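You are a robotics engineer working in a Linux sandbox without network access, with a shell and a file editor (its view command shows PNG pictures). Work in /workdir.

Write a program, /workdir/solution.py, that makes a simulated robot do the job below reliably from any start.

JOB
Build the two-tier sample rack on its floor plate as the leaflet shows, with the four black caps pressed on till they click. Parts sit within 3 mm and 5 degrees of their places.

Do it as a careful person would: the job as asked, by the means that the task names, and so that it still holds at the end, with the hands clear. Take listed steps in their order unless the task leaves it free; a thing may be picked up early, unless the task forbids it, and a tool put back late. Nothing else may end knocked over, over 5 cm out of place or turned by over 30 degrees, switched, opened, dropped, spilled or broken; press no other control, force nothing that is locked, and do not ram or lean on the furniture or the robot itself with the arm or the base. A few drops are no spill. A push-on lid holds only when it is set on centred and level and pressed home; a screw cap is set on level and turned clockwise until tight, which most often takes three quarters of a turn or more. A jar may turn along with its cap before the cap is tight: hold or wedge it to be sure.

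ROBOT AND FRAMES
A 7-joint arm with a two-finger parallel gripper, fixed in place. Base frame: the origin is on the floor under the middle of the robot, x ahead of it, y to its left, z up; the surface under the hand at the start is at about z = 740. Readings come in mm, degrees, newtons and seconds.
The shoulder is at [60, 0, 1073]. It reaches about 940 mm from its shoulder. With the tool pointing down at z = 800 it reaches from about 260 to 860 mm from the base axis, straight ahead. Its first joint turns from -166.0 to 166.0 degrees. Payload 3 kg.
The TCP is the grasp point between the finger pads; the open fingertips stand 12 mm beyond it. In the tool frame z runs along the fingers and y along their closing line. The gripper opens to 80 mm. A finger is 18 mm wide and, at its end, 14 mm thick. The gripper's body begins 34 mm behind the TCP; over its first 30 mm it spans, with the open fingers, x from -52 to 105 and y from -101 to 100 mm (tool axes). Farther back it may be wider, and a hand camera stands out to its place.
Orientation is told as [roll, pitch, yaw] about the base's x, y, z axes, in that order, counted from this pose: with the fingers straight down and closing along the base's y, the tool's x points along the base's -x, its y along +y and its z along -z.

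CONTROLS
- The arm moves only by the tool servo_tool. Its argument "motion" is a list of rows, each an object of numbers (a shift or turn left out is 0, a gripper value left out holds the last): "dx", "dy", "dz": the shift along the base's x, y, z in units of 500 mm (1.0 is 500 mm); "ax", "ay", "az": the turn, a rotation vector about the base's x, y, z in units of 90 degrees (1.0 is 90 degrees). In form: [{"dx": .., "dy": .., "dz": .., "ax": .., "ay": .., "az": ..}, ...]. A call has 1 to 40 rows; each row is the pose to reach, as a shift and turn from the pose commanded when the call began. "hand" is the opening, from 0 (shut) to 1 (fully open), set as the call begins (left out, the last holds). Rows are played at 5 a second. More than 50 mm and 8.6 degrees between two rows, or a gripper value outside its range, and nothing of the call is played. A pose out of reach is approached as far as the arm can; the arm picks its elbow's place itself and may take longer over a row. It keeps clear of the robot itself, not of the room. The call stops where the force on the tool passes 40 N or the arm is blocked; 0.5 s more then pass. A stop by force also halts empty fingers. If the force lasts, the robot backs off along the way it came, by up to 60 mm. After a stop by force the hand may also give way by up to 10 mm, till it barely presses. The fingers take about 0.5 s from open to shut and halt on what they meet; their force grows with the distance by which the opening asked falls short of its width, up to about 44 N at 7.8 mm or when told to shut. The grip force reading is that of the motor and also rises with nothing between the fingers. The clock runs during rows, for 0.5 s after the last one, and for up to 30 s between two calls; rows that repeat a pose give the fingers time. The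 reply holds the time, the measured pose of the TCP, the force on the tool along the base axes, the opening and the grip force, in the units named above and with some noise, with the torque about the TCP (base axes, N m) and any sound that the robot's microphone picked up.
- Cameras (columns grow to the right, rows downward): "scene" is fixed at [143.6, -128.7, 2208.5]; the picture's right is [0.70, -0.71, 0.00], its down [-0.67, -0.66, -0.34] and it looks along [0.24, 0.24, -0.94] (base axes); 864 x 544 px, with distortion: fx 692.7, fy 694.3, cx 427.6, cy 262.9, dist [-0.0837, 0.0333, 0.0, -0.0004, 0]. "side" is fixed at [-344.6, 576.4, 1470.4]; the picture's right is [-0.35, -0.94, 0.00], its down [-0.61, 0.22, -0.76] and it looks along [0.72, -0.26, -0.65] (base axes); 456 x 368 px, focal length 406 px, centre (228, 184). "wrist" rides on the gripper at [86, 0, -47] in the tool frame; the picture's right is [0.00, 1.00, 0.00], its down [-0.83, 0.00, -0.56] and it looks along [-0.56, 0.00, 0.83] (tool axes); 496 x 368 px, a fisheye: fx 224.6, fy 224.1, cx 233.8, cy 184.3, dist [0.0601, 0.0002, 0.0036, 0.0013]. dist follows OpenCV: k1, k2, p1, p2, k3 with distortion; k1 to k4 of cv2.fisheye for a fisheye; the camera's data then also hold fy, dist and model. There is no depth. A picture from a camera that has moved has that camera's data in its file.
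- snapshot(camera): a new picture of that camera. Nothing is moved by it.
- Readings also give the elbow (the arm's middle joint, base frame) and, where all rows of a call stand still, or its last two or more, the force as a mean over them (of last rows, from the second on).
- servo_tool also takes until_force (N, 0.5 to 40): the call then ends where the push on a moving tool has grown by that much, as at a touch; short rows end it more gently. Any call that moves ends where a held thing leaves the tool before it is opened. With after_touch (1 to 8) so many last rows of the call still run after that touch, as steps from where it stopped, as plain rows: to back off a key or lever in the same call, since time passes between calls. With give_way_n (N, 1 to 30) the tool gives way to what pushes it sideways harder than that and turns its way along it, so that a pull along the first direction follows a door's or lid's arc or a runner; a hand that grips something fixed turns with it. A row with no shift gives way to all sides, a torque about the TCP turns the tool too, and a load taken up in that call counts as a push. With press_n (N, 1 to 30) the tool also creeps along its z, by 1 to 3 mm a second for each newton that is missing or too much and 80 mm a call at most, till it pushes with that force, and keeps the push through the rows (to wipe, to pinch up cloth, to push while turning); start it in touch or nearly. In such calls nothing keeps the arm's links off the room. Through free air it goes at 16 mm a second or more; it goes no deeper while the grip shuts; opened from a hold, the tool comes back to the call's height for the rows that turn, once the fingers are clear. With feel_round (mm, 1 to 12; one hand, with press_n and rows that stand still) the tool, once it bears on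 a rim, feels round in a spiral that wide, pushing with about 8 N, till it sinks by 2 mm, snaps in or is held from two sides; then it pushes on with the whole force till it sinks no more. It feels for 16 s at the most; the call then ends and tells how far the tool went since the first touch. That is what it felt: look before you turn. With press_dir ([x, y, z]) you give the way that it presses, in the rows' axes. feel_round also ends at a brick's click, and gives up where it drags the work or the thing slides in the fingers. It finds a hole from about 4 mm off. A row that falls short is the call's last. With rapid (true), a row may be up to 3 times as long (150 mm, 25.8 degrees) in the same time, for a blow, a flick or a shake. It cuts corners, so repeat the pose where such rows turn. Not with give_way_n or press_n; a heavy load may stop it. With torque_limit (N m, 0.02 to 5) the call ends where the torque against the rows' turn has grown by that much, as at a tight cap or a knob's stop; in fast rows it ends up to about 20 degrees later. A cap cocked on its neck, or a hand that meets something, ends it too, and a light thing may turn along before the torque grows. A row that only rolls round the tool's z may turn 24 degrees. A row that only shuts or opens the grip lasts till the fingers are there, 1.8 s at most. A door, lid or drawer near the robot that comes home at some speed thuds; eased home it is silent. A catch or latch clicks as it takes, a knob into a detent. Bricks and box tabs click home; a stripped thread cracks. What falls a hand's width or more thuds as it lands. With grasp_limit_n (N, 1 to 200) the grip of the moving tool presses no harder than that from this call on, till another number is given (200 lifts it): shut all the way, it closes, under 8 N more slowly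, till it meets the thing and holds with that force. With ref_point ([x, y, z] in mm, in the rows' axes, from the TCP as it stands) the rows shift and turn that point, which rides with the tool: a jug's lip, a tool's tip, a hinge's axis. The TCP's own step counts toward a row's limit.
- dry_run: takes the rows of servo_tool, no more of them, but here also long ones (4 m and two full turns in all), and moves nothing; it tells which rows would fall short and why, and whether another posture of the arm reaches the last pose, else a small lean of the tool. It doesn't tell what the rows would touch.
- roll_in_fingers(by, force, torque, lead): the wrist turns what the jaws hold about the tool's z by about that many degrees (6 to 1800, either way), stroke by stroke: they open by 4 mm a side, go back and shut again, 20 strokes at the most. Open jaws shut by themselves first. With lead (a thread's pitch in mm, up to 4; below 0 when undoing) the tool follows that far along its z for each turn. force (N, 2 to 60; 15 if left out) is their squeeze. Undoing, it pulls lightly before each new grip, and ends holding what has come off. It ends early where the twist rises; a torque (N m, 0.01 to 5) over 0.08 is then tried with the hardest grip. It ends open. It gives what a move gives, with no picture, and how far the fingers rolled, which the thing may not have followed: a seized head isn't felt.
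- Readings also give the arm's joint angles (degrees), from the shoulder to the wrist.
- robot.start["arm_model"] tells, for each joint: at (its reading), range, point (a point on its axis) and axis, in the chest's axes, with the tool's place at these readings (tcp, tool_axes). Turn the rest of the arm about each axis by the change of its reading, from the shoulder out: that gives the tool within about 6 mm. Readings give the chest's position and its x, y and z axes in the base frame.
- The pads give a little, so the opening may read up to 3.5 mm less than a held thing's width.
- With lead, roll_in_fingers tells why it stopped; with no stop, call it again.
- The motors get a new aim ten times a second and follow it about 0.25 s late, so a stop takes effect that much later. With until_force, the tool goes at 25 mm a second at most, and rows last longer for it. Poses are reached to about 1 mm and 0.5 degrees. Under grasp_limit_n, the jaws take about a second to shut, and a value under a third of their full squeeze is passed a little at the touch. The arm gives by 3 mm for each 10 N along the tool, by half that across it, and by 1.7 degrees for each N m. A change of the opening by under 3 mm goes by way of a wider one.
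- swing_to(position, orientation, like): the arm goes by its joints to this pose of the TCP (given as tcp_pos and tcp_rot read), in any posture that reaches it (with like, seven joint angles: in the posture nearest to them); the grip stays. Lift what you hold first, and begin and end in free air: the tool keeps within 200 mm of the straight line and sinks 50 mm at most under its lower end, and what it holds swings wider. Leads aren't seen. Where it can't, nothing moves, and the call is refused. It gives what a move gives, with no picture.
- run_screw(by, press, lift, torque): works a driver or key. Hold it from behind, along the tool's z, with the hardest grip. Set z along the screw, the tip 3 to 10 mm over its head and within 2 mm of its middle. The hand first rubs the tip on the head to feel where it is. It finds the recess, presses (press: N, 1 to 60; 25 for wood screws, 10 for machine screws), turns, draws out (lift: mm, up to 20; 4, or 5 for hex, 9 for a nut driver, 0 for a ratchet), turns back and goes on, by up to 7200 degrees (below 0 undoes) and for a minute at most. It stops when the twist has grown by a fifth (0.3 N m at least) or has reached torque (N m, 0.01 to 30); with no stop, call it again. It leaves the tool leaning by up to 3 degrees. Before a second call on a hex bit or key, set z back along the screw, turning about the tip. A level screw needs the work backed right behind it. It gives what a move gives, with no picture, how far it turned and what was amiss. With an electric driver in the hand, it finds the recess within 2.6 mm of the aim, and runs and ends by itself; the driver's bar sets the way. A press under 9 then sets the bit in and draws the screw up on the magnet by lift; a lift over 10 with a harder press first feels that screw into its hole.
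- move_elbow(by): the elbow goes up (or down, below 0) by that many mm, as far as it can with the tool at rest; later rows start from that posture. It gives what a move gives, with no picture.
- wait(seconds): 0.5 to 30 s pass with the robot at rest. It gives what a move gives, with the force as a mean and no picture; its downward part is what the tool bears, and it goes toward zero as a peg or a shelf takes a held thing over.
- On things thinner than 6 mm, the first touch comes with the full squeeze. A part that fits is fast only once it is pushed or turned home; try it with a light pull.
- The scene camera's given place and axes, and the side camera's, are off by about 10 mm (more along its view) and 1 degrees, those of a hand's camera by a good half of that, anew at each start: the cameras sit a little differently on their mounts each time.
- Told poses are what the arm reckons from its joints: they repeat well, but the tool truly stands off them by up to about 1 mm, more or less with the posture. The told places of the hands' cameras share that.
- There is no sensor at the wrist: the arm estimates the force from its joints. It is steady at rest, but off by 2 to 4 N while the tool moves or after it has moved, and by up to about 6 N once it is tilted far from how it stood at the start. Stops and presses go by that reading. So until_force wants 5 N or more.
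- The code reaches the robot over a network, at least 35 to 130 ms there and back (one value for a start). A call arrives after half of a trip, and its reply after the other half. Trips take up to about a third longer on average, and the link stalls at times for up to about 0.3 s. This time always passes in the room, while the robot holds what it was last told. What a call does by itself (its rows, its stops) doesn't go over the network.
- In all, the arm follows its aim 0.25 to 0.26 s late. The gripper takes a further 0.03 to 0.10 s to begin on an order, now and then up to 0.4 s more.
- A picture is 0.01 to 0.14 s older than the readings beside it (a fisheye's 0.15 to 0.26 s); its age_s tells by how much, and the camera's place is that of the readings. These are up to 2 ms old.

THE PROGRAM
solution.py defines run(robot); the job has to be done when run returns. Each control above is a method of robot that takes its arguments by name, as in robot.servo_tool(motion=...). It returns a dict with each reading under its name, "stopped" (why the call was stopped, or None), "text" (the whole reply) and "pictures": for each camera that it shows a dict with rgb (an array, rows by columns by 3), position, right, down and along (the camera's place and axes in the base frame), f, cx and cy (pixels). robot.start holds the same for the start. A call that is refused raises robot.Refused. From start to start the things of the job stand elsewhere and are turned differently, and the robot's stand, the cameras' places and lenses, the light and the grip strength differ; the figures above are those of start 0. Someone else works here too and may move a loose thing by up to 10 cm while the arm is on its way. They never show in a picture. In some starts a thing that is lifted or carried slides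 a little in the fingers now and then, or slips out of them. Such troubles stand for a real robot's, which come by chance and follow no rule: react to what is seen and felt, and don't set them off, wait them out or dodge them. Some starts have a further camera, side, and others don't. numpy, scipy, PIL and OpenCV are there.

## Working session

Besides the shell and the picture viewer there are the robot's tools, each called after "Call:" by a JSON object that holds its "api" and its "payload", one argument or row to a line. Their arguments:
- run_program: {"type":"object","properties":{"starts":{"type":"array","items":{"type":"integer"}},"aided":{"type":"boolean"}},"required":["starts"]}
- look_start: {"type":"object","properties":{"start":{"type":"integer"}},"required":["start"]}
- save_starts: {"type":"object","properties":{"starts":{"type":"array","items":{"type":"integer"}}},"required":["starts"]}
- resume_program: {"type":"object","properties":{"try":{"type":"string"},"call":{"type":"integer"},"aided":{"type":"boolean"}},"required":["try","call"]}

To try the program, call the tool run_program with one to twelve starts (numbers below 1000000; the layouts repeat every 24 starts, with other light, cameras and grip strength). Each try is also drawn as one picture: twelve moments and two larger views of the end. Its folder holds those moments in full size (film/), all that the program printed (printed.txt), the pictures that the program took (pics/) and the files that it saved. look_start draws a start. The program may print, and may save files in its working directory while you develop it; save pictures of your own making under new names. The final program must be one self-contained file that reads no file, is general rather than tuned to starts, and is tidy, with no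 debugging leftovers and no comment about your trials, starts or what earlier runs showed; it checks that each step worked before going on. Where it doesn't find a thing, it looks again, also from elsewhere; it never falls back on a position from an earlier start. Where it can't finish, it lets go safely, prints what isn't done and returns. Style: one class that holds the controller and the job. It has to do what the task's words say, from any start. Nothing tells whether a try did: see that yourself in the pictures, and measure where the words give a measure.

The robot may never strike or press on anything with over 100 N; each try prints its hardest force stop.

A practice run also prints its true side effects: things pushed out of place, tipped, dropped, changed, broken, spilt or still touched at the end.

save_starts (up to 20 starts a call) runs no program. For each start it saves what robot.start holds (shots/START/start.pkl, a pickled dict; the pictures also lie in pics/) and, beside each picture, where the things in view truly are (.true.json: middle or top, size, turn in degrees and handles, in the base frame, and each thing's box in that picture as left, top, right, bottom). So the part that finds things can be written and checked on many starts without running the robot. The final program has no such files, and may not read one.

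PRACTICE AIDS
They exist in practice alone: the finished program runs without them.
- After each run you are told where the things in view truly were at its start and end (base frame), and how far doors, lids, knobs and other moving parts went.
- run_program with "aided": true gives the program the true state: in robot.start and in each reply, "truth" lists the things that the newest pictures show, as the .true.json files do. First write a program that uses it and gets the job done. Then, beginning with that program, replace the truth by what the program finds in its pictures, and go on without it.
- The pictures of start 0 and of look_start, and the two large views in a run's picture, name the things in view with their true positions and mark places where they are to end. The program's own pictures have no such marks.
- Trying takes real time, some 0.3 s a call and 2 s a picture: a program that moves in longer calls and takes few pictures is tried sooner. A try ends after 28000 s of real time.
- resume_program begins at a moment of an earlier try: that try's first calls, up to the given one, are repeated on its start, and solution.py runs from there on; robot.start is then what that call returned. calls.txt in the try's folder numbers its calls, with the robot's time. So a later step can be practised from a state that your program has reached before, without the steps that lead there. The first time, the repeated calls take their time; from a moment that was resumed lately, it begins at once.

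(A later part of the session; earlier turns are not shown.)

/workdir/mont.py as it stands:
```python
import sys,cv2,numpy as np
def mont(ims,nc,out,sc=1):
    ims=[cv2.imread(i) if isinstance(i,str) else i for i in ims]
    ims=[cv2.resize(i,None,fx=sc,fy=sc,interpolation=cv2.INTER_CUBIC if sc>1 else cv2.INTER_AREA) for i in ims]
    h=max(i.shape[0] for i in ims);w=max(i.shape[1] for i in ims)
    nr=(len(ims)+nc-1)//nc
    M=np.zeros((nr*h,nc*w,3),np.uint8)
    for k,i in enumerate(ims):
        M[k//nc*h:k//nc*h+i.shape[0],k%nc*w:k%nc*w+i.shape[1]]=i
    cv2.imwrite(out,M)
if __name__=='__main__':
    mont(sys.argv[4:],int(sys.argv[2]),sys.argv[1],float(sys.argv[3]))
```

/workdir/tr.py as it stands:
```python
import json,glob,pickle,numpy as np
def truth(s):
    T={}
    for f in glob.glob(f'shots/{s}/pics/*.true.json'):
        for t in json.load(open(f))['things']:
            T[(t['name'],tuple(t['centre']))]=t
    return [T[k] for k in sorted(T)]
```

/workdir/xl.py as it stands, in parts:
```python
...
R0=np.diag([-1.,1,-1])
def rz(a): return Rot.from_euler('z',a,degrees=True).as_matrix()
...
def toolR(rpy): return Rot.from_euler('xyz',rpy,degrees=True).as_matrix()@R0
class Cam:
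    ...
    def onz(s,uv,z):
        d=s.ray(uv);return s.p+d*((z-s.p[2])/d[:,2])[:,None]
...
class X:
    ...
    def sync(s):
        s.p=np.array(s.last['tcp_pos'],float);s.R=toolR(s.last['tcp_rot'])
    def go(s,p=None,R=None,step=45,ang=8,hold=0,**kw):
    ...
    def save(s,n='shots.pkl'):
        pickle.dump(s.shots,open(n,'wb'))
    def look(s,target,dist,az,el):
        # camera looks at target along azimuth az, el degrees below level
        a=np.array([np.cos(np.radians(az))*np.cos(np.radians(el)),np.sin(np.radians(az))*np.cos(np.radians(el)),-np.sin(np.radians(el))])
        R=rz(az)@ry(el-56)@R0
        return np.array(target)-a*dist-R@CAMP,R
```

```bash
cd /workdir; ls runs/003_start0 runs/003_start0/pics; sed -n '1p;18,48p' runs/003_start0/printed.txt | cut -c1-300; head -5 runs/003_start0/calls.txt | cut -c1-300
```

```text
runs/003_start0:
calls.txt
film
film.png
pics
printed.txt
shots.pkl
solution.py

runs/003_start0/pics:
000_scene.json
000_scene.png
000_side.json
000_side.png
000_wrist.json
000_wrist.png
002_wrist.json
002_wrist.png
005_wrist.json
005_wrist.png
007_wrist.json
007_wrist.png
009_wrist.json
009_wrist.png
012_wrist.json
012_wrist.png
014_wrist.json
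014_wrist.png
016_wrist.json
016_wrist.png
019_wrist.json
019_wrist.png
021_wrist.json
021_wrist.png
023_wrist.json
023_wrist.png
026_wrist.json
026_wrist.png
028_wrist.json
028_wrist.png
032_wrist.json
032_wrist.png
034_wrist.json
034_wrist.png
036_wrist.json
036_wrist.png
039_wrist.json
039_wrist.png
['Refused', 'start']
2.1003708839416504 [] [537.7, 666.2, 1023.9] [ 536.9  667.5 1023.2]
3.6520113945007324 [] [594.2, 589.7, 1022.9] [ 594.6  589.6 1023.2]
4.643486976623535 [] [654.6, 508.6, 1022.9] [ 654.9  508.2 1023.2]
5.702967405319214 [] [712.3, 430.8, 1023.1] [ 712.6  430.2 1023.2]
7.510159015655518 [] [505.4, 646.8, 948.6] [505.8 647.3 947.6]
8.750550508499146 [] [562.9, 569.3, 947.5] [563.6 569.3 947.6]
9.832621097564697 [] [623.0, 488.5, 947.2] [623.8 487.9 947.6]
11.350482940673828 [] [681.0, 409.7, 947.8] [681.5 410.  947.6]
13.314935207366943 [] [448.9, 606.5, 920.4] [448.5 607.7 920.5]
14.400221109390259 [] [505.7, 529.1, 920.5] [506.3 529.7 920.5]
15.862596988677979 [] [603.0, 476.1, 875.0] [603.5 475.7 874.5]
16.942228078842163 [] [659.9, 397.9, 874.8] [661.2 397.7 874.5]
time: 25.0
tcp_pos: [659.9, 397.9, 874.8]
tcp_rot: [0.0, -10.9, 36.4]
contact_force: [1.2, 1.6, -0.8]
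torque: [-0.06, 0.04, 0.11]
width: 80.0
finger_force: 0.1
joint angles: [18.0, 40.1, 17.6, 95.1, -17.2, 36.4, 7.2]
elbow: [303.1, 105.0, 1264.0]
joints allow a turn about the tool's z of: [150.0, -240.0]
chest position: [-0.0, -0.2, 1073.1]
chest axes: [[1.0, -0.0001, 0.0], [0.0001, 1.0, 0.0], [0.0, 0.0, 1.0]]
taken
[{'name': 'rack floor plate', 'centre': [526.0, 314.0, 756.0], 'size': [280.0, 170.0, 33.0], 'yaw': -51.0, 'tilt': 0, 'foot_top_z': [740.0, 773.0]}, {'name': 'end frame', 'centre': [389.0, 481.0, 815.0], 'size': [31.0, 119.0, 120.0], 'yaw': -45.0, 'tilt': 0, 'foot_top_z': [755.0, 875.0]}, {'name': '
1 4.2 s servo_tool
2 4.3 s snapshot
3 6.3 s servo_tool
4 6.4 s snapshot
5 7.8 s servo_tool
```

```bash
cd /workdir; cat > lf.py <<'E'
from xl import *
from mont import mont
S=pickle.load(open('runs/003_start0/shots.pkl','rb'))
print(S[0][1].keys())
ims=[]
for tag,r in S[:12]:
    im=r['pictures']['wrist']['rgb'][::-1,::-1,::-1]
    ims.append(im[100:270,160:360].copy())
mont(ims,4,'v/leaf.png',2.4)
E
python3 lf.py
```

```text
dict_keys(['stopped', 'text', 'taken', 'truth', 'pictures'])
```

View /workdir/v/leaf.png

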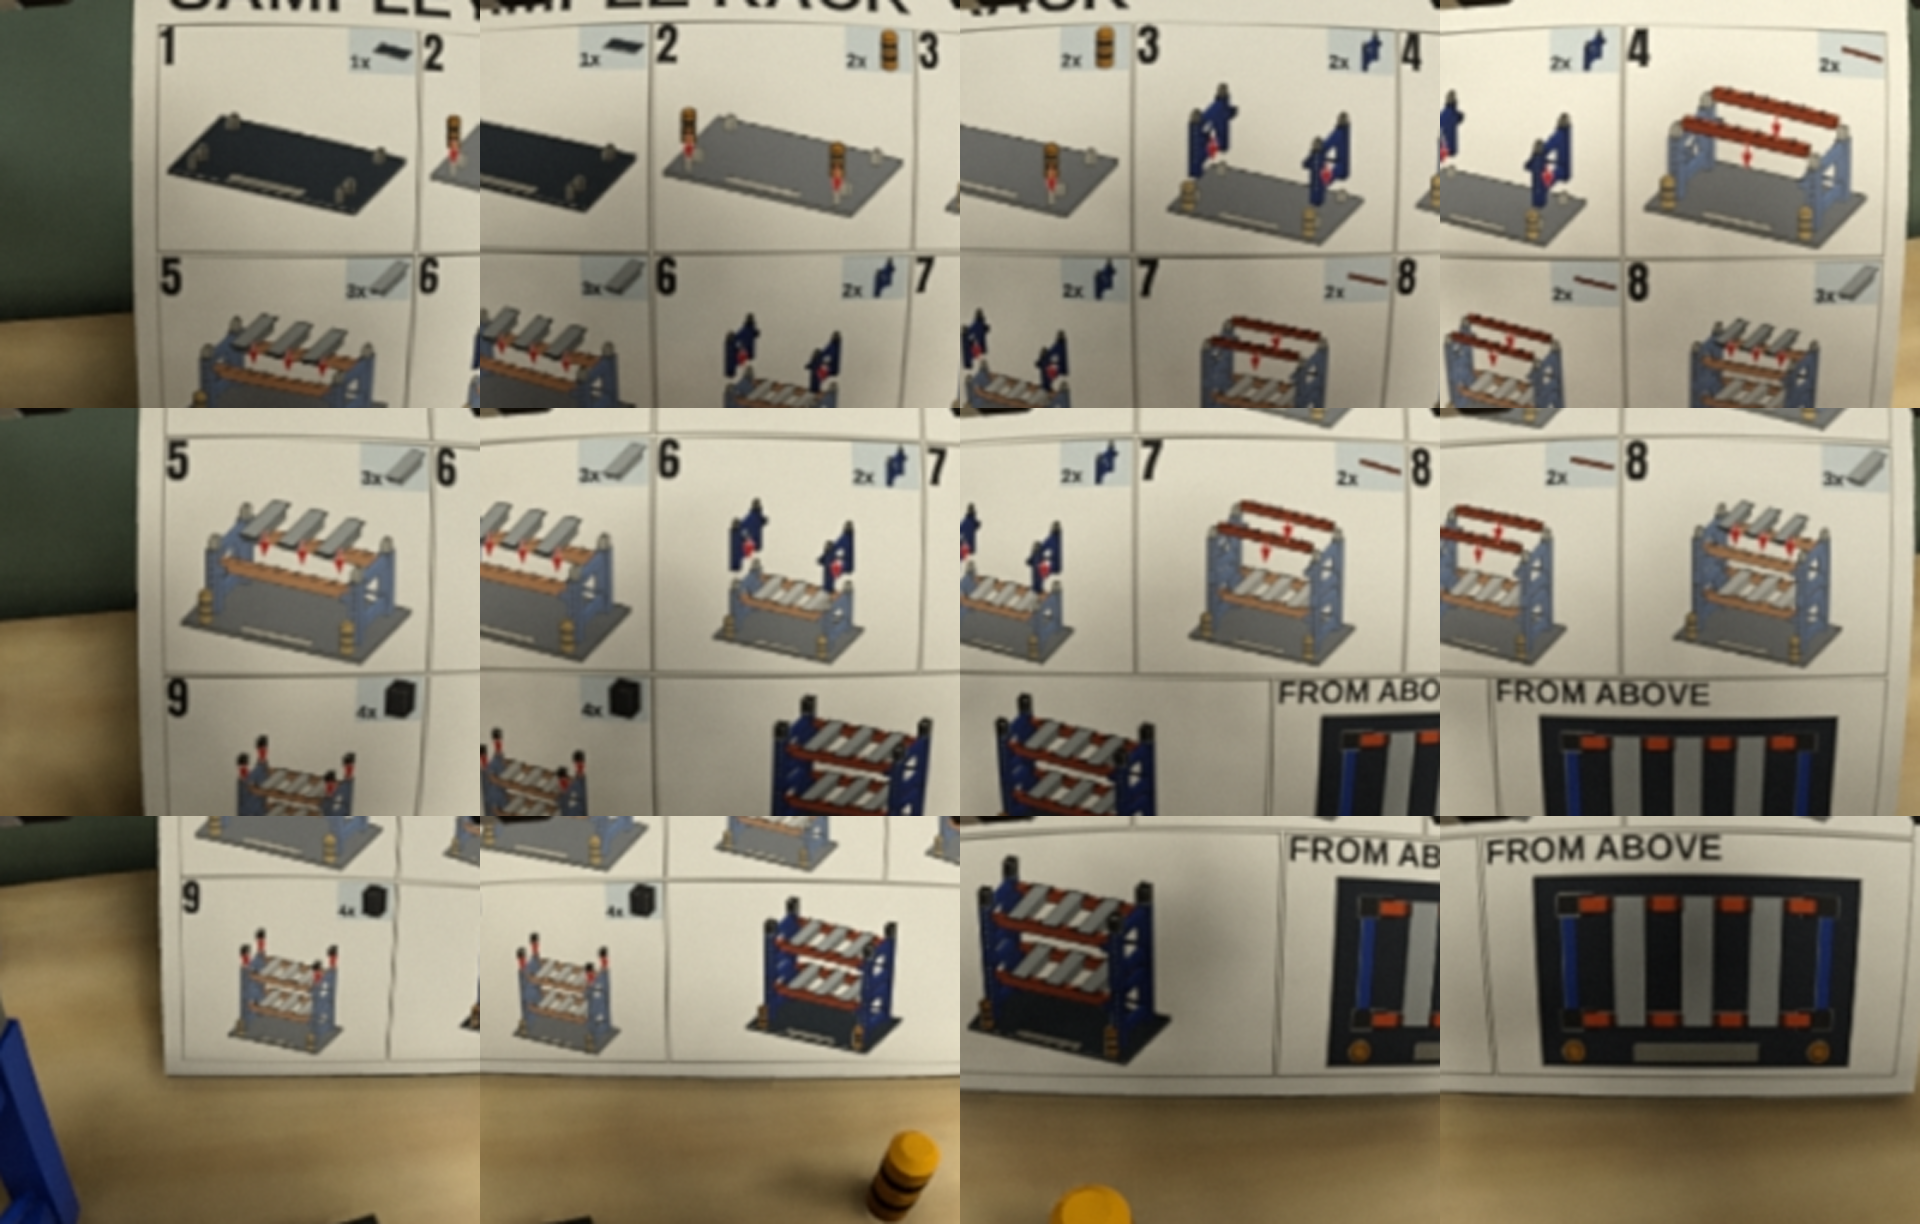

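```bash
cd /workdir; cat > show.py <<'E'
import sys
from xl import *
from mont import mont
# show.py pkl out ncol scale idx... [crop=x0,y0,x1,y1]
S=pickle.load(open(sys.argv[1],'rb'))
ims=[];crop=None
for a in sys.argv[5:]:
    if a.startswith('crop='): crop=list(map(int,a[5:].split(',')));continue
    tag,r=S[int(a)][:2]
    im=list(r['pictures'].values())[0]['rgb'][:,:,::-1].copy()
    if crop: im=im[crop[1]:crop[3],crop[0]:crop[2]].copy()
    cv2.putText(im,f'{a} {tag}',(2,10),0,0.33,(255,255,255),1)
    ims.append(im)
mont(ims,int(sys.argv[3]),sys.argv[2],float(sys.argv[4]))
E
python3 show.py runs/003_start0/shots.pkl v/a.png 2 1.8 12 13 14 15
```

```text
(no output)
```

View /workdir/v/a.png

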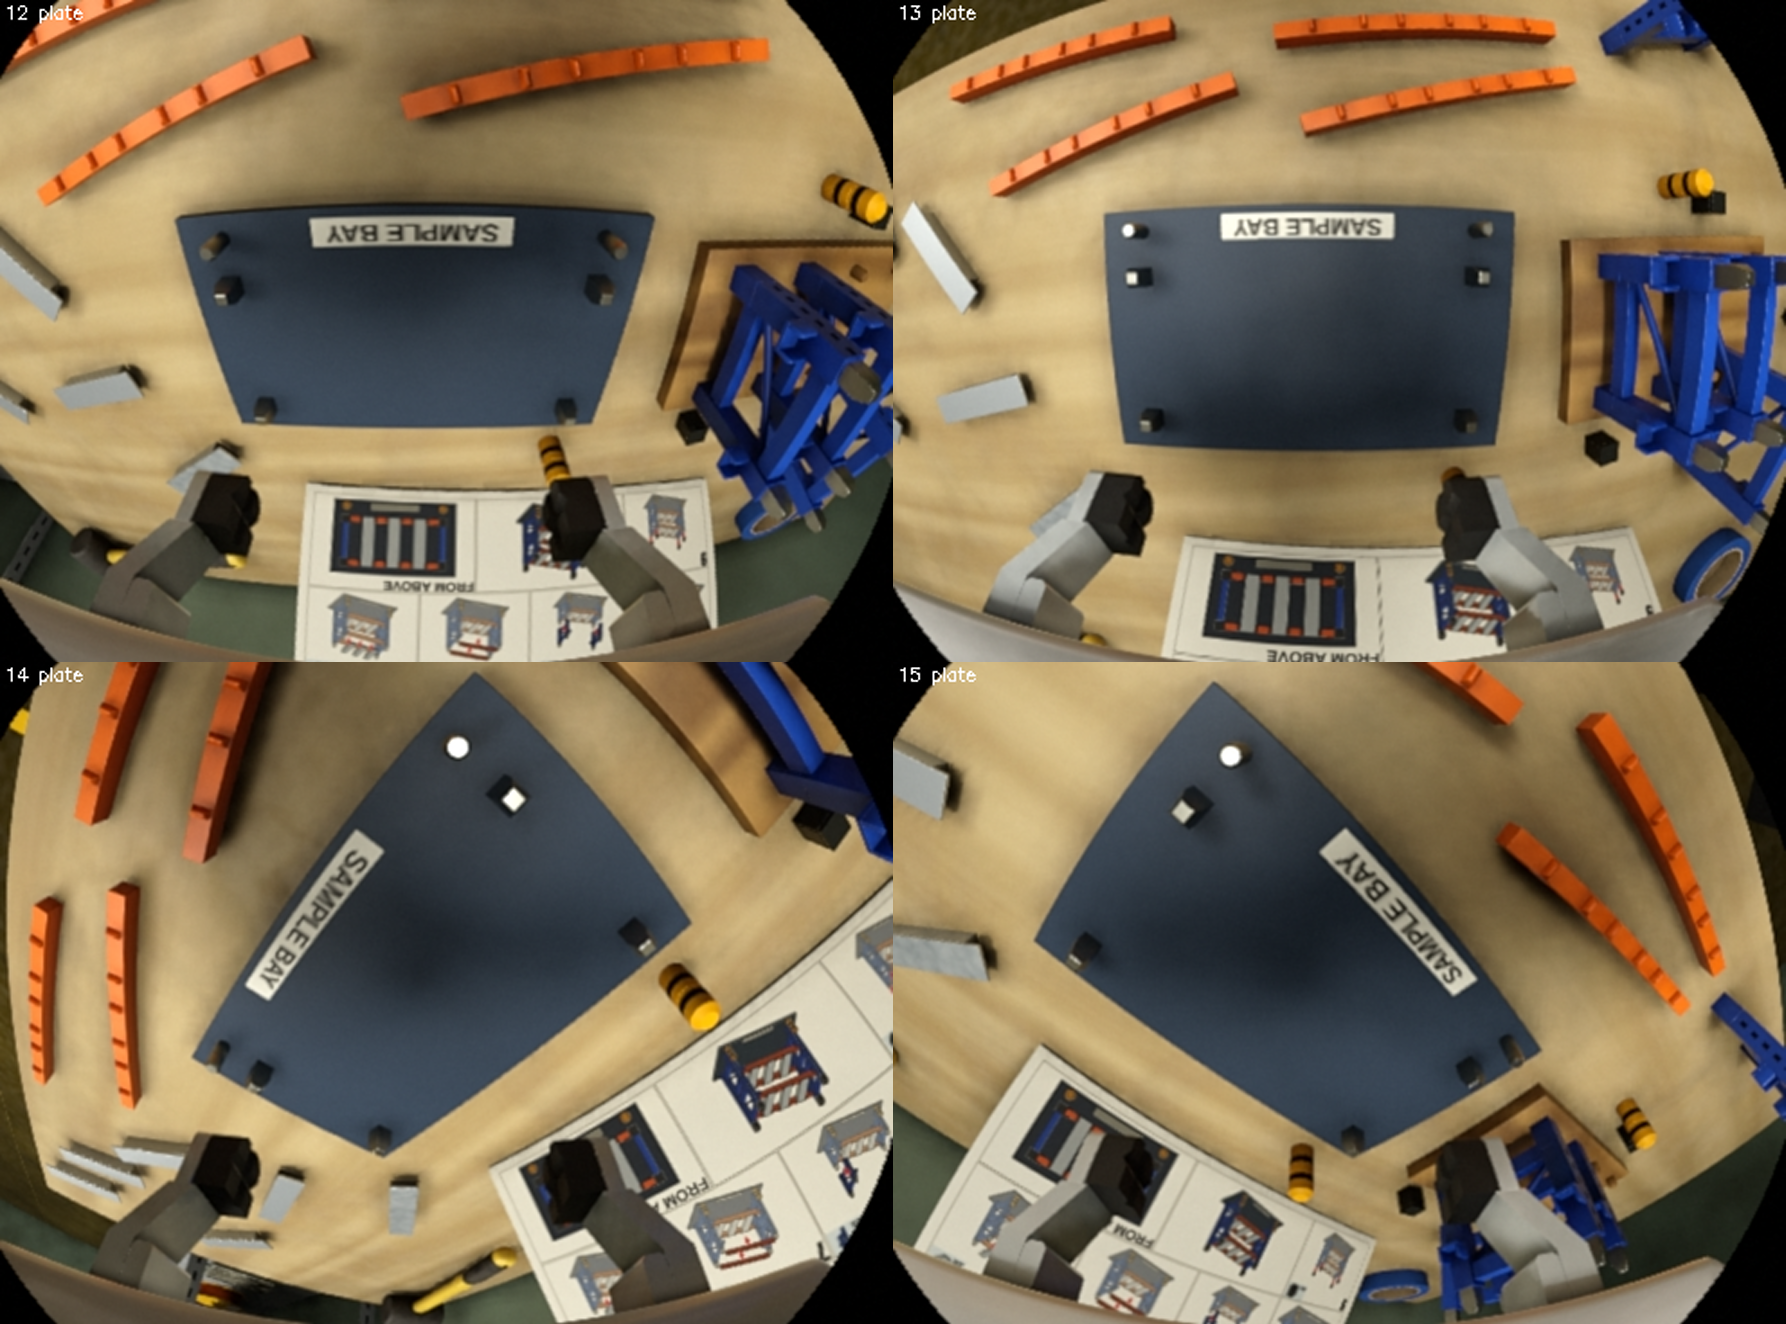

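```bash
cd /workdir; python3 - <<'E'
from xl import *
from tr import *
for t in truth(20): print(t['name'],t['centre'],t['yaw'],t['tilt'])
s=pickle.load(open('shots/20/start.pkl','rb'))
print({a:b for a,b in s['pictures']['scene'].items() if a!='rgb'})
print({a:b for a,b in s['pictures']['side'].items() if a!='rgb'})
c=Cam(s['pictures']['scene'])
print(c.onz([[248,987-544],[316,1006-544],[436,944-544],[293,805-544]],752).round(),c.onz([[408,886-544],[236,932-544]],763).round())
for i in range(0,24,4):
    s=pickle.load(open(f'shots/{i}/start.pkl','rb'))
    w=s['pictures']['wrist'];c=Cam(w);R=toolR(s['tcp_rot'])
    print(w['f'],w['fy'],w['cx'],w['cy'],w['dist'],(R.T@(c.p-s['tcp_pos'])).round(1),(R.T@c.R).T.round(3).tolist(),s['pictures']['scene']['f'],s['pictures']['scene']['dist'])
E
```

```text
deck bar [300.0, -545.0, 748.0] -29.0 0
deck bar [318.0, -377.0, 748.0] 162.0 0
deck bar [392.0, -445.0, 748.0] -13.0 0
deck bar [502.0, -269.0, 748.0] 82.0 0
deck bar [561.0, -338.0, 748.0] -100.0 0
deck bar [584.0, -522.0, 748.0] 109.0 0
end frame [320.0, 315.0, 800.0] 92.0 0
end frame [347.0, 231.0, 800.0] 77.0 0
end frame [521.0, 106.0, 815.0] -87.0 0
end frame [568.0, 382.0, 808.0] -10.0 8
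guard bollard [519.0, 388.0, 763.0] -83.0 0
rack beam [252.0, -241.0, 751.0] -85.0 0
rack beam [280.0, 39.0, 751.0] 78.0 0
rack beam [310.0, -199.0, 751.0] -89.0 0
rack beam [352.0, -5.0, 751.0] -95.0 0
rack floor plate [529.0, -82.0, 756.0] -91.0 0
{'position': array([ -28.3,  615.8, 1514.4]), 'right': array([-0.8069, -0.5907,  0.    ]), 'down': array([-0.4039,  0.5517, -0.7297]), 'along': array([ 0.431 , -0.5887, -0.6838]), 'f': 554.4, 'cx': 427.6, 'cy': 262.9, 'fy': 555.7, 'dist': array([-0.0837,  0.0333,  0.    , -0.0004,  0.    ]), 'model': 'radial', 'age_s': 0.046}
{'position': array([-342.1, 1131. , 1959.9]), 'right': array([-0.8123, -0.5833,  0.    ]), 'down': array([-0.3707,  0.5162, -0.7721]), 'along': array([ 0.4503, -0.6272, -0.6355]), 'f': 505.5, 'cx': 228.0, 'cy': 184.0, 'age_s': 0.06}
[[437. 441. 752.]
 [332. 401. 752.]
 [253. 209. 752.]
 [676. 116. 752.]] [[355. 149. 763.]
 [521. 390. 763.]]
224.6 224.1 233.8 184.3 [0.0601 0.0002 0.0036 0.0013] [ 85.8  -0.2 -47.8] [[0.002, 1.0, -0.001], [-0.827, 0.001, -0.561], [-0.561, 0.001, 0.827]] 692.7 [-0.0837  0.0333  0.     -0.0004  0.    ]
224.6 224.1 233.8 184.3 [0.0601 0.0002 0.0036 0.0013] [ 85.7   0.4 -48.1] [[0.001, 1.0, 0.001], [-0.827, 0.001, -0.562], [-0.562, -0.0, 0.827]] 537.0 [-0.0837  0.0333  0.     -0.0004  0.    ]
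224.6 224.1 233.8 184.3 [0.0601 0.0002 0.0036 0.0013] [ 86.2  -0.1 -47.8] [[0.0, 1.0, 0.001], [-0.826, 0.001, -0.563], [-0.563, -0.001, 0.826]] 449.8 [-0.0837  0.0333  0.     -0.0004  0.    ]
224.6 224.1 233.8 184.3 [0.0601 0.0002 0.0036 0.0013] [ 86.1   0.1 -47.7] [[-0.002, 1.0, -0.001], [-0.826, -0.002, -0.564], [-0.564, -0.001, 0.826]] 597.8 [-0.0837  0.0333  0.     -0.0004  0.    ]
224.6 224.1 233.8 184.3 [0.0601 0.0002 0.0036 0.0013] [ 86.   -0.5 -47.9] [[0.002, 1.0, -0.001], [-0.827, 0.001, -0.562], [-0.562, 0.002, 0.827]] 692.7 [-0.0837  0.0333  0.     -0.0004  0.    ]
224.6 224.1 233.8 184.3 [0.0601 0.0002 0.0036 0.0013] [ 86.1  -0.2 -47.7] [[0.001, 1.0, 0.001], [-0.827, 0.001, -0.562], [-0.562, -0.0, 0.827]] 554.4 [-0.0837  0.0333  0.     -0.0004  0.    ]
```

```bash
cd /workdir; cat > x2.py <<'E'
def brief(r): return {k:r[k] for k in ('time','tcp_pos','tcp_rot','contact_force','torque','width','finger_force','stopped')}
def run(robot):
    x=X(robot);sc=Cam(robot.start['pictures']['scene'])
    def snap(tag,cam='wrist'):
        r=robot.snapshot(camera=cam);r.pop('truth',None);x.shots.append((tag,r,{k:v for k,v in x.last.items() if k!='truth'}))
    def swing(p,R):
        x.last=robot.swing_to(position=[float(v) for v in p],orientation=[float(v) for v in Rot.from_matrix(R@R0).as_euler('xyz',degrees=True)],**x.like);x.sync()
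    P=np.array([529,-82,750.])
    try:
      for az,el,d in((0,56,250),(0,80,260),(-50,56,260),(50,56,220),(100,56,220)):
        x.go(*x.look(P,d,az,el),hold=2);snap('plate')
      # pins on the right-hand end
      for az,el,d in((90,56,135),(40,75,125),(-20,56,135)):
        x.go(*x.look([485,-197,755],d,az,el),hold=2);snap('pins')
      items=[('beam',[310,-199],-89,753,150),('bar',[502,-269],-8,753,140),('cap',[332,401],0,754,110),('frame',[320,315],2,829,170),('bollard',[355,149],90,772,110)]
      for name,xy,yaw,z,dist in items:
        R=rz(yaw)@R0
        x.go([x.p[0],x.p[1],1000]);x.go(xy+[1000],R,hand=1.0)
        x.go(xy+[z+70],hold=2);snap(name+' above')
        x.go(xy+[z+(25 if name!='frame' else 10)],hold=2,hand=0.6);snap(name+' near')
        x.go(xy+[z],step=10,until_force=8)
        print(name,brief(x.go(hand=0.0,hold=2)));snap(name+' gripped')
        x.go(xy+[1050],hold=2);snap(name+' held');print(brief(x.last))
        q=x.last['joint angles']
        x.go([250,400,1250],rz(90)@R0)
        zt=sc.R[:,1];xt=sc.R[:,2]
        Rs=np.array([xt,np.cross(zt,xt),zt]).T
        c=sc.p+sc.R[:,2]*(dist+30)-zt*(30 if name=='frame' else 5)
        x.go(c+sc.R[:,2]*60,Rs)
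        for roll in (0,-45,-88,45,88):
            x.go(c+sc.R[:,2]*(20 if roll else 0),Rs@rz(roll),hold=2);snap(f'{name} side{roll}','scene')
        for t in (45,90):
            Rt=Rot.from_rotvec(sc.R[:,0]*-t,degrees=True).as_matrix()@Rs
            x.go(sc.p+sc.R[:,2]*(dist+(70 if name=='frame' else 15)),Rt,hold=2);snap(f'{name} under{t}','scene')
        x.go(c+sc.R[:,2]*80,Rs)
        x.go([250,400,1250],rz(90)@R0)
        x.go(xy+[1050],R);x.go(xy+[z+10]);x.go(xy+[z],until_force=6);x.go(hand=0.6,hold=1);x.go(xy+[1000])
    finally:
      x.save()
E
cat xl.py x2.py > solution.py
```

```text
(no output)
```

Call:
{"api": "run_program", "payload": {
  "starts": [20],
  "aided": true
}}

```text
start 20: the program ran to its end; ended at 268 s after 186 calls; force stops 2, the hardest at 48 N; side effects: none; picture: runs/004_start20/film.png
truly, at the start (base frame, mm): rack floor plate middle [529.0, -82.0, 756.0], turned -91.0 degrees; end frame middle [521.0, 106.0, 815.0], turned -87.0 degrees; end frame middle [347.0, 231.0, 800.0], turned 77.0 degrees; rack beam middle [352.0, -5.0, 751.0], turned -95.0 degrees; rack beam middle [310.0, -199.0, 751.0], turned -89.0 degrees; deck bar middle [502.0, -269.0, 748.0], turned 82.0 degrees; deck bar middle [561.0, -338.0, 748.0], turned -100.0 degrees; deck bar middle [318.0, -377.0, 748.0], turned 162.0 degrees; end frame middle [320.0, 315.0, 800.0], turned 92.0 degrees; end frame middle [568.0, 382.0, 808.0], turned -10.0 degrees; rack beam middle [280.0, 39.0, 751.0], turned 78.0 degrees; rack beam middle [252.0, -241.0, 751.0], turned -85.0 degrees; deck bar middle [392.0, -445.0, 748.0], turned -13.0 degrees; deck bar middle [584.0, -522.0, 748.0], turned 109.0 degrees; deck bar middle [300.0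, -545.0, 748.0], turned -29.0 degrees; guard bollard middle [519.0, 388.0, 763.0], turned -83.0 degrees
truly, at the end (base frame, mm): rack floor plate middle [529.0, -82.0, 756.0], turned -91.0 degrees; end frame middle [521.0, 106.0, 815.0], turned -87.0 degrees; end frame middle [347.0, 231.0, 800.0], turned 77.0 degrees; rack beam middle [352.0, -5.0, 751.0], turned -95.0 degrees; rack beam middle [310.0, -198.0, 751.0], turned -89.0 degrees; deck bar middle [501.0, -269.0, 748.0], turned 82.0 degrees; deck bar middle [561.0, -338.0, 748.0], turned -100.0 degrees; deck bar middle [318.0, -377.0, 748.0], turned 162.0 degrees; end frame middle [320.0, 322.0, 800.0], turned 92.0 degrees; end frame middle [568.0, 382.0, 808.0], turned -10.0 degrees; rack beam middle [280.0, 39.0, 751.0], turned 78.0 degrees; rack beam middle [252.0, -241.0, 751.0], turned -85.0 degrees; deck bar middle [392.0, -445.0, 748.0], turned -13.0 degrees; deck bar middle [584.0, -522.0, 748.0], turned 109.0 degrees; deck bar middle [300.0, -545.0, 748.0], turned -29.0 degrees; guard bollard middle [519.0, 388.0, 763.0], turned -83.0 degrees
s much as was asked; the commanded pose now lies on the row's line, as far along as the tool got
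cap {'time': 129.1, 'tcp_pos': [333.3, 399.8, 800.7], 'tcp_rot': [-0.7, -0.2, -0.2], 'contact_force': [0.4, -1.6, 1.0], 'torque': [0.13, 0.1, 0.15], 'width': 0.0, 'finger_force': 26.2, 'stopped': None}
{'time': 133.2, 'tcp_pos': [331.5, 401.0, 1050.2], 'tcp_rot': [-0.2, -0.2, -0.2], 'contact_force': [0.4, -2.3, 1.6], 'torque': [0.3, 0.0, 0.12], 'width': 0.0, 'finger_force': 25.8, 'stopped': None}
STOP time: 168.6
tcp_pos: [332.1, 400.9, 801.9]
tcp_rot: [-0.2, 0.2, -0.1]
contact_force: [-0.4, -0.7, 1.2]
torque: [0.18, 0.08, 0.07]
width: 0.0
finger_force: 0.0
joint angles: [61.0, 20.4, -4.5, 139.3, 4.6, 20.7, 52.6]
elbow: [156.1, 161.0, 1341.0]
joints allow a turn about the tool's z of: [110.0, -310.0]
chest position: [-0.0, -0.3, 1073.1]
chest axes: [[1.0, 0.0, 0.0], [0.0, 1.0, 0.0], [0.0, 0.0, 1.0]]
stops so far: 2, the hardest at 48 N
stopped in row 7: the force on the tool passed its limit at 48 N (the readings are from after the stop); the commanded pose is now the measured one
STOP time: 169.5
tcp_pos: [332.0, 401.0, 801.7]
tcp_rot: [-0.1, 0.2, 0.0]
contact_force: [-1.0, -1.0, 3.3]
torque: [0.18, 0.04, 0.11]
width: 0.0
finger_force: 0.0
joint angles: [60.9, 20.4, -4.3, 139.4, 4.6, 20.6, 52.5]
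elbow: [157.1, 161.2, 1340.1]
joints allow a turn about the tool's z of: [110.0, -310.0]
chest position: [-0.0, -0.3, 1073.1]
chest axes: [[1.0, 0.0, 0.0], [0.0, 1.0, 0.0], [0.0, 0.0, 1.0]]
stops so far: 2, the hardest at 48 N
stopped in row 1: the force on the tool changed by as much as was asked; the commanded pose now lies on the row's line, as far along as the tool got
frame {'time': 179.6, 'tcp_pos': [319.9, 315.6, 828.4], 'tcp_rot': [0.4, 0.2, 1.9], 'contact_force': [-1.1, -2.1, 0.9], 'torque': [0.09, -0.23, 0.12], 'width': 11.9, 'finger_force': 32.9, 'stopped': None}
{'time': 181.7, 'tcp_pos': [320.3, 314.6, 1049.7], 'tcp_rot': [0.4, 0.3, 1.9], 'contact_force': [-0.6, -1.0, -1.8], 'torque': [0.05, 0.04, 0.21], 'width': 11.9, 'finger_force': 32.8, 'stopped': None}
bollard {'time': 228.7, 'tcp_pos': [355.3, 148.9, 771.7], 'tcp_rot': [0.3, 0.1, 90.3], 'contact_force': [0.1, -2.1, 0.8], 'torque': [0.37, 0.07, 0.14], 'width': 19.7, 'finger_force': 32.7, 'stopped': None}
{'time': 231.4, 'tcp_pos': [355.4, 149.4, 1049.6], 'tcp_rot': [0.3, 0.1, 90.3], 'contact_force': [0.3, -2.1, -1.6], 'torque': [0.19, 0.17, 0.24], 'width': 19.7, 'finger_force': 33.3, 'stopped': None}
```

```bash
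cd /workdir; grep -E "^(beam|bar|STOP|stopped)" runs/004_start20/printed.txt | cut -c1-220; python3 -c "
import pickle
S=pickle.load(open('runs/004_start20/shots.pkl','rb'))
print([(i,s[0]) for i,s in enumerate(S) if 'above' in s[0]])"; python3 show.py runs/004_start20/shots.pkl v/a.png 3 1 crop=160,0,700,544 45 46 47 48 49 51
```

```text
beam {'time': 29.6, 'tcp_pos': [309.7, -199.1, 752.7], 'tcp_rot': [-0.1, -0.2, -89.2], 'contact_force': [0.0, 0.7, 2.7], 'torque': [-0.13, 0.14, 0.27], 'width': 11.6, 'finger_force': 33.4, 'stopped': None}
STOP time: 39.0
STOP time: 53.7
STOP time: 54.6
STOP time: 67.2
stopped in row 1: the force on the tool changed by as much as was asked; the commanded pose now lies on the row's line, as far along as the tool got
bar {'time': 79.7, 'tcp_pos': [501.7, -269.7, 752.4], 'tcp_rot': [0.0, 0.1, -8.1], 'contact_force': [0.9, -0.7, 1.5], 'torque': [-0.07, 0.17, 0.22], 'width': 25.8, 'finger_force': 32.8, 'stopped': None}
STOP time: 88.3
STOP time: 102.9
STOP time: 103.7
STOP time: 126.7
stopped in row 2: the force on the tool passed its limit at 40 N (the readings are from after the stop); the commanded pose is now the measured one
STOP time: 127.7
stopped in row 1: the force on the tool changed by as much as was asked; the commanded pose now lies on the row's line, as far along as the tool got
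STOP time: 168.6
stopped in row 7: the force on the tool passed its limit at 48 N (the readings are from after the stop); the commanded pose is now the measured one
STOP time: 169.5
stopped in row 1: the force on the tool changed by as much as was asked; the commanded pose now lies on the row's line, as far along as the tool got
[(8, 'beam above'), (19, 'bar above'), (30, 'cap above'), (41, 'frame above'), (52, 'bollard above')]
```

View /workdir/v/a.png

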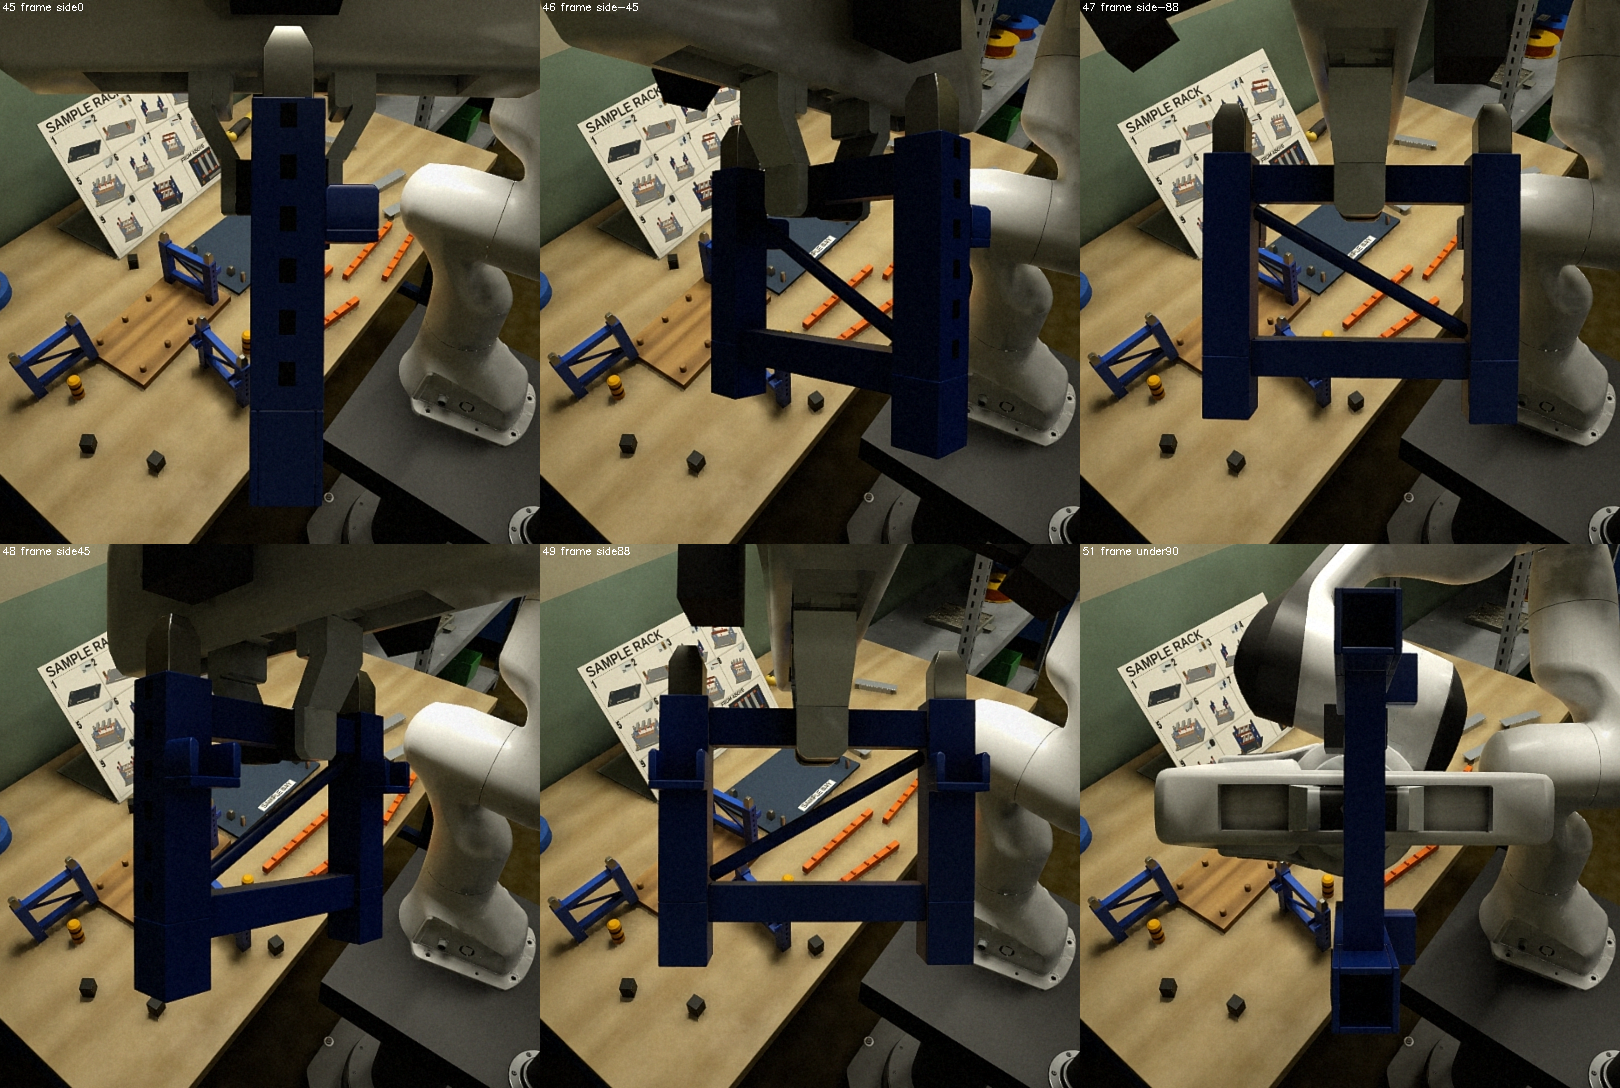

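```bash
cd /workdir; python3 - <<'E'
from xl import *
from mont import mont
S=pickle.load(open('runs/004_start20/shots.pkl','rb'))
def g(i,c):
    im=S[i][1]['pictures']['scene']['rgb'][:,:,::-1][c[1]:c[3],c[0]:c[2]]
    return (255*(im/255.)**0.65).astype(np.uint8)
rows=[np.hstack([g(14,(0,150,864,380)),g(12,(280,150,580,380)),g(13,(100,150,700,380))]),
np.hstack([g(25,(130,150,730,400)),g(23,(280,150,580,400)),g(24,(150,150,714,400)),g(56,(280,150,580,400))]),
np.hstack([g(18,(280,0,580,544)),g(28,(280,0,580,544)),g(29,(280,0,580,544)),g(58,(280,0,580,544)),g(61,(280,0,580,544)),g(62,(300,0,564,544))])]
cv2.imwrite('v/a.png',np.vstack(rows))
E
```

```text
(no output)
```

View /workdir/v/a.png

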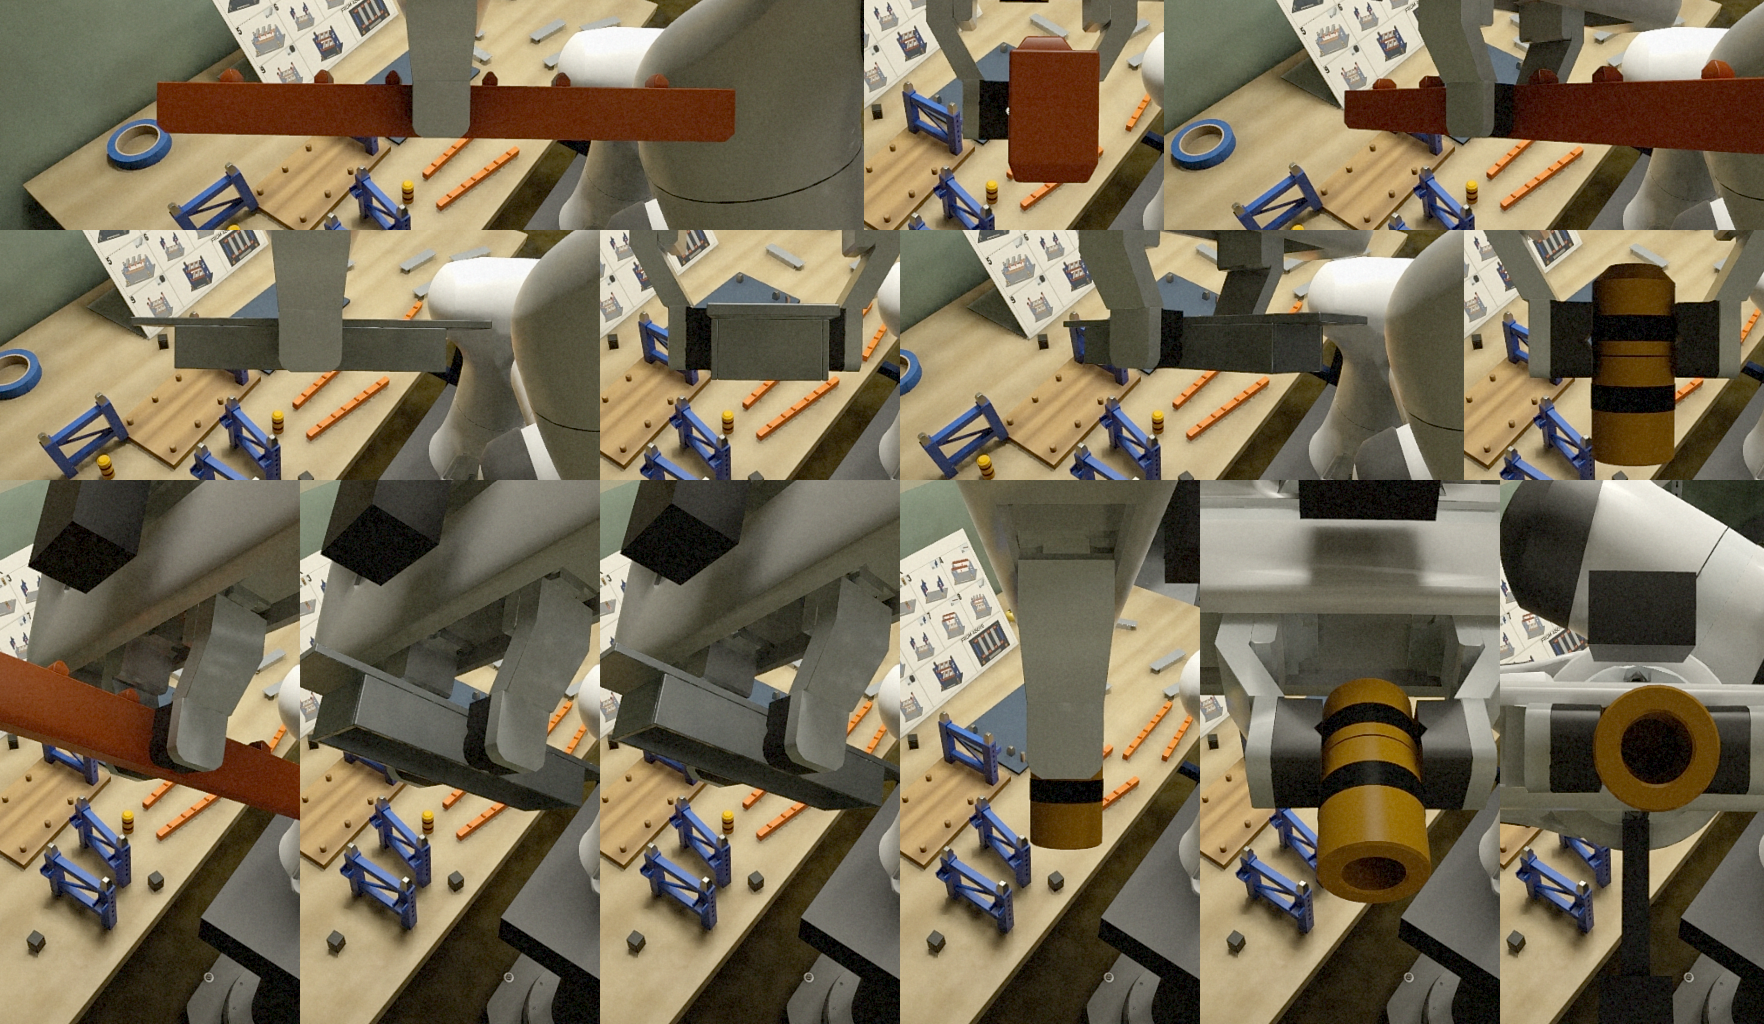

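```bash
cd /workdir; python3 show.py runs/004_start20/shots.pkl v/a.png 4 1 8 11 19 22 41 44 52 55 30 5 6 7
```

```text
(no output)
```

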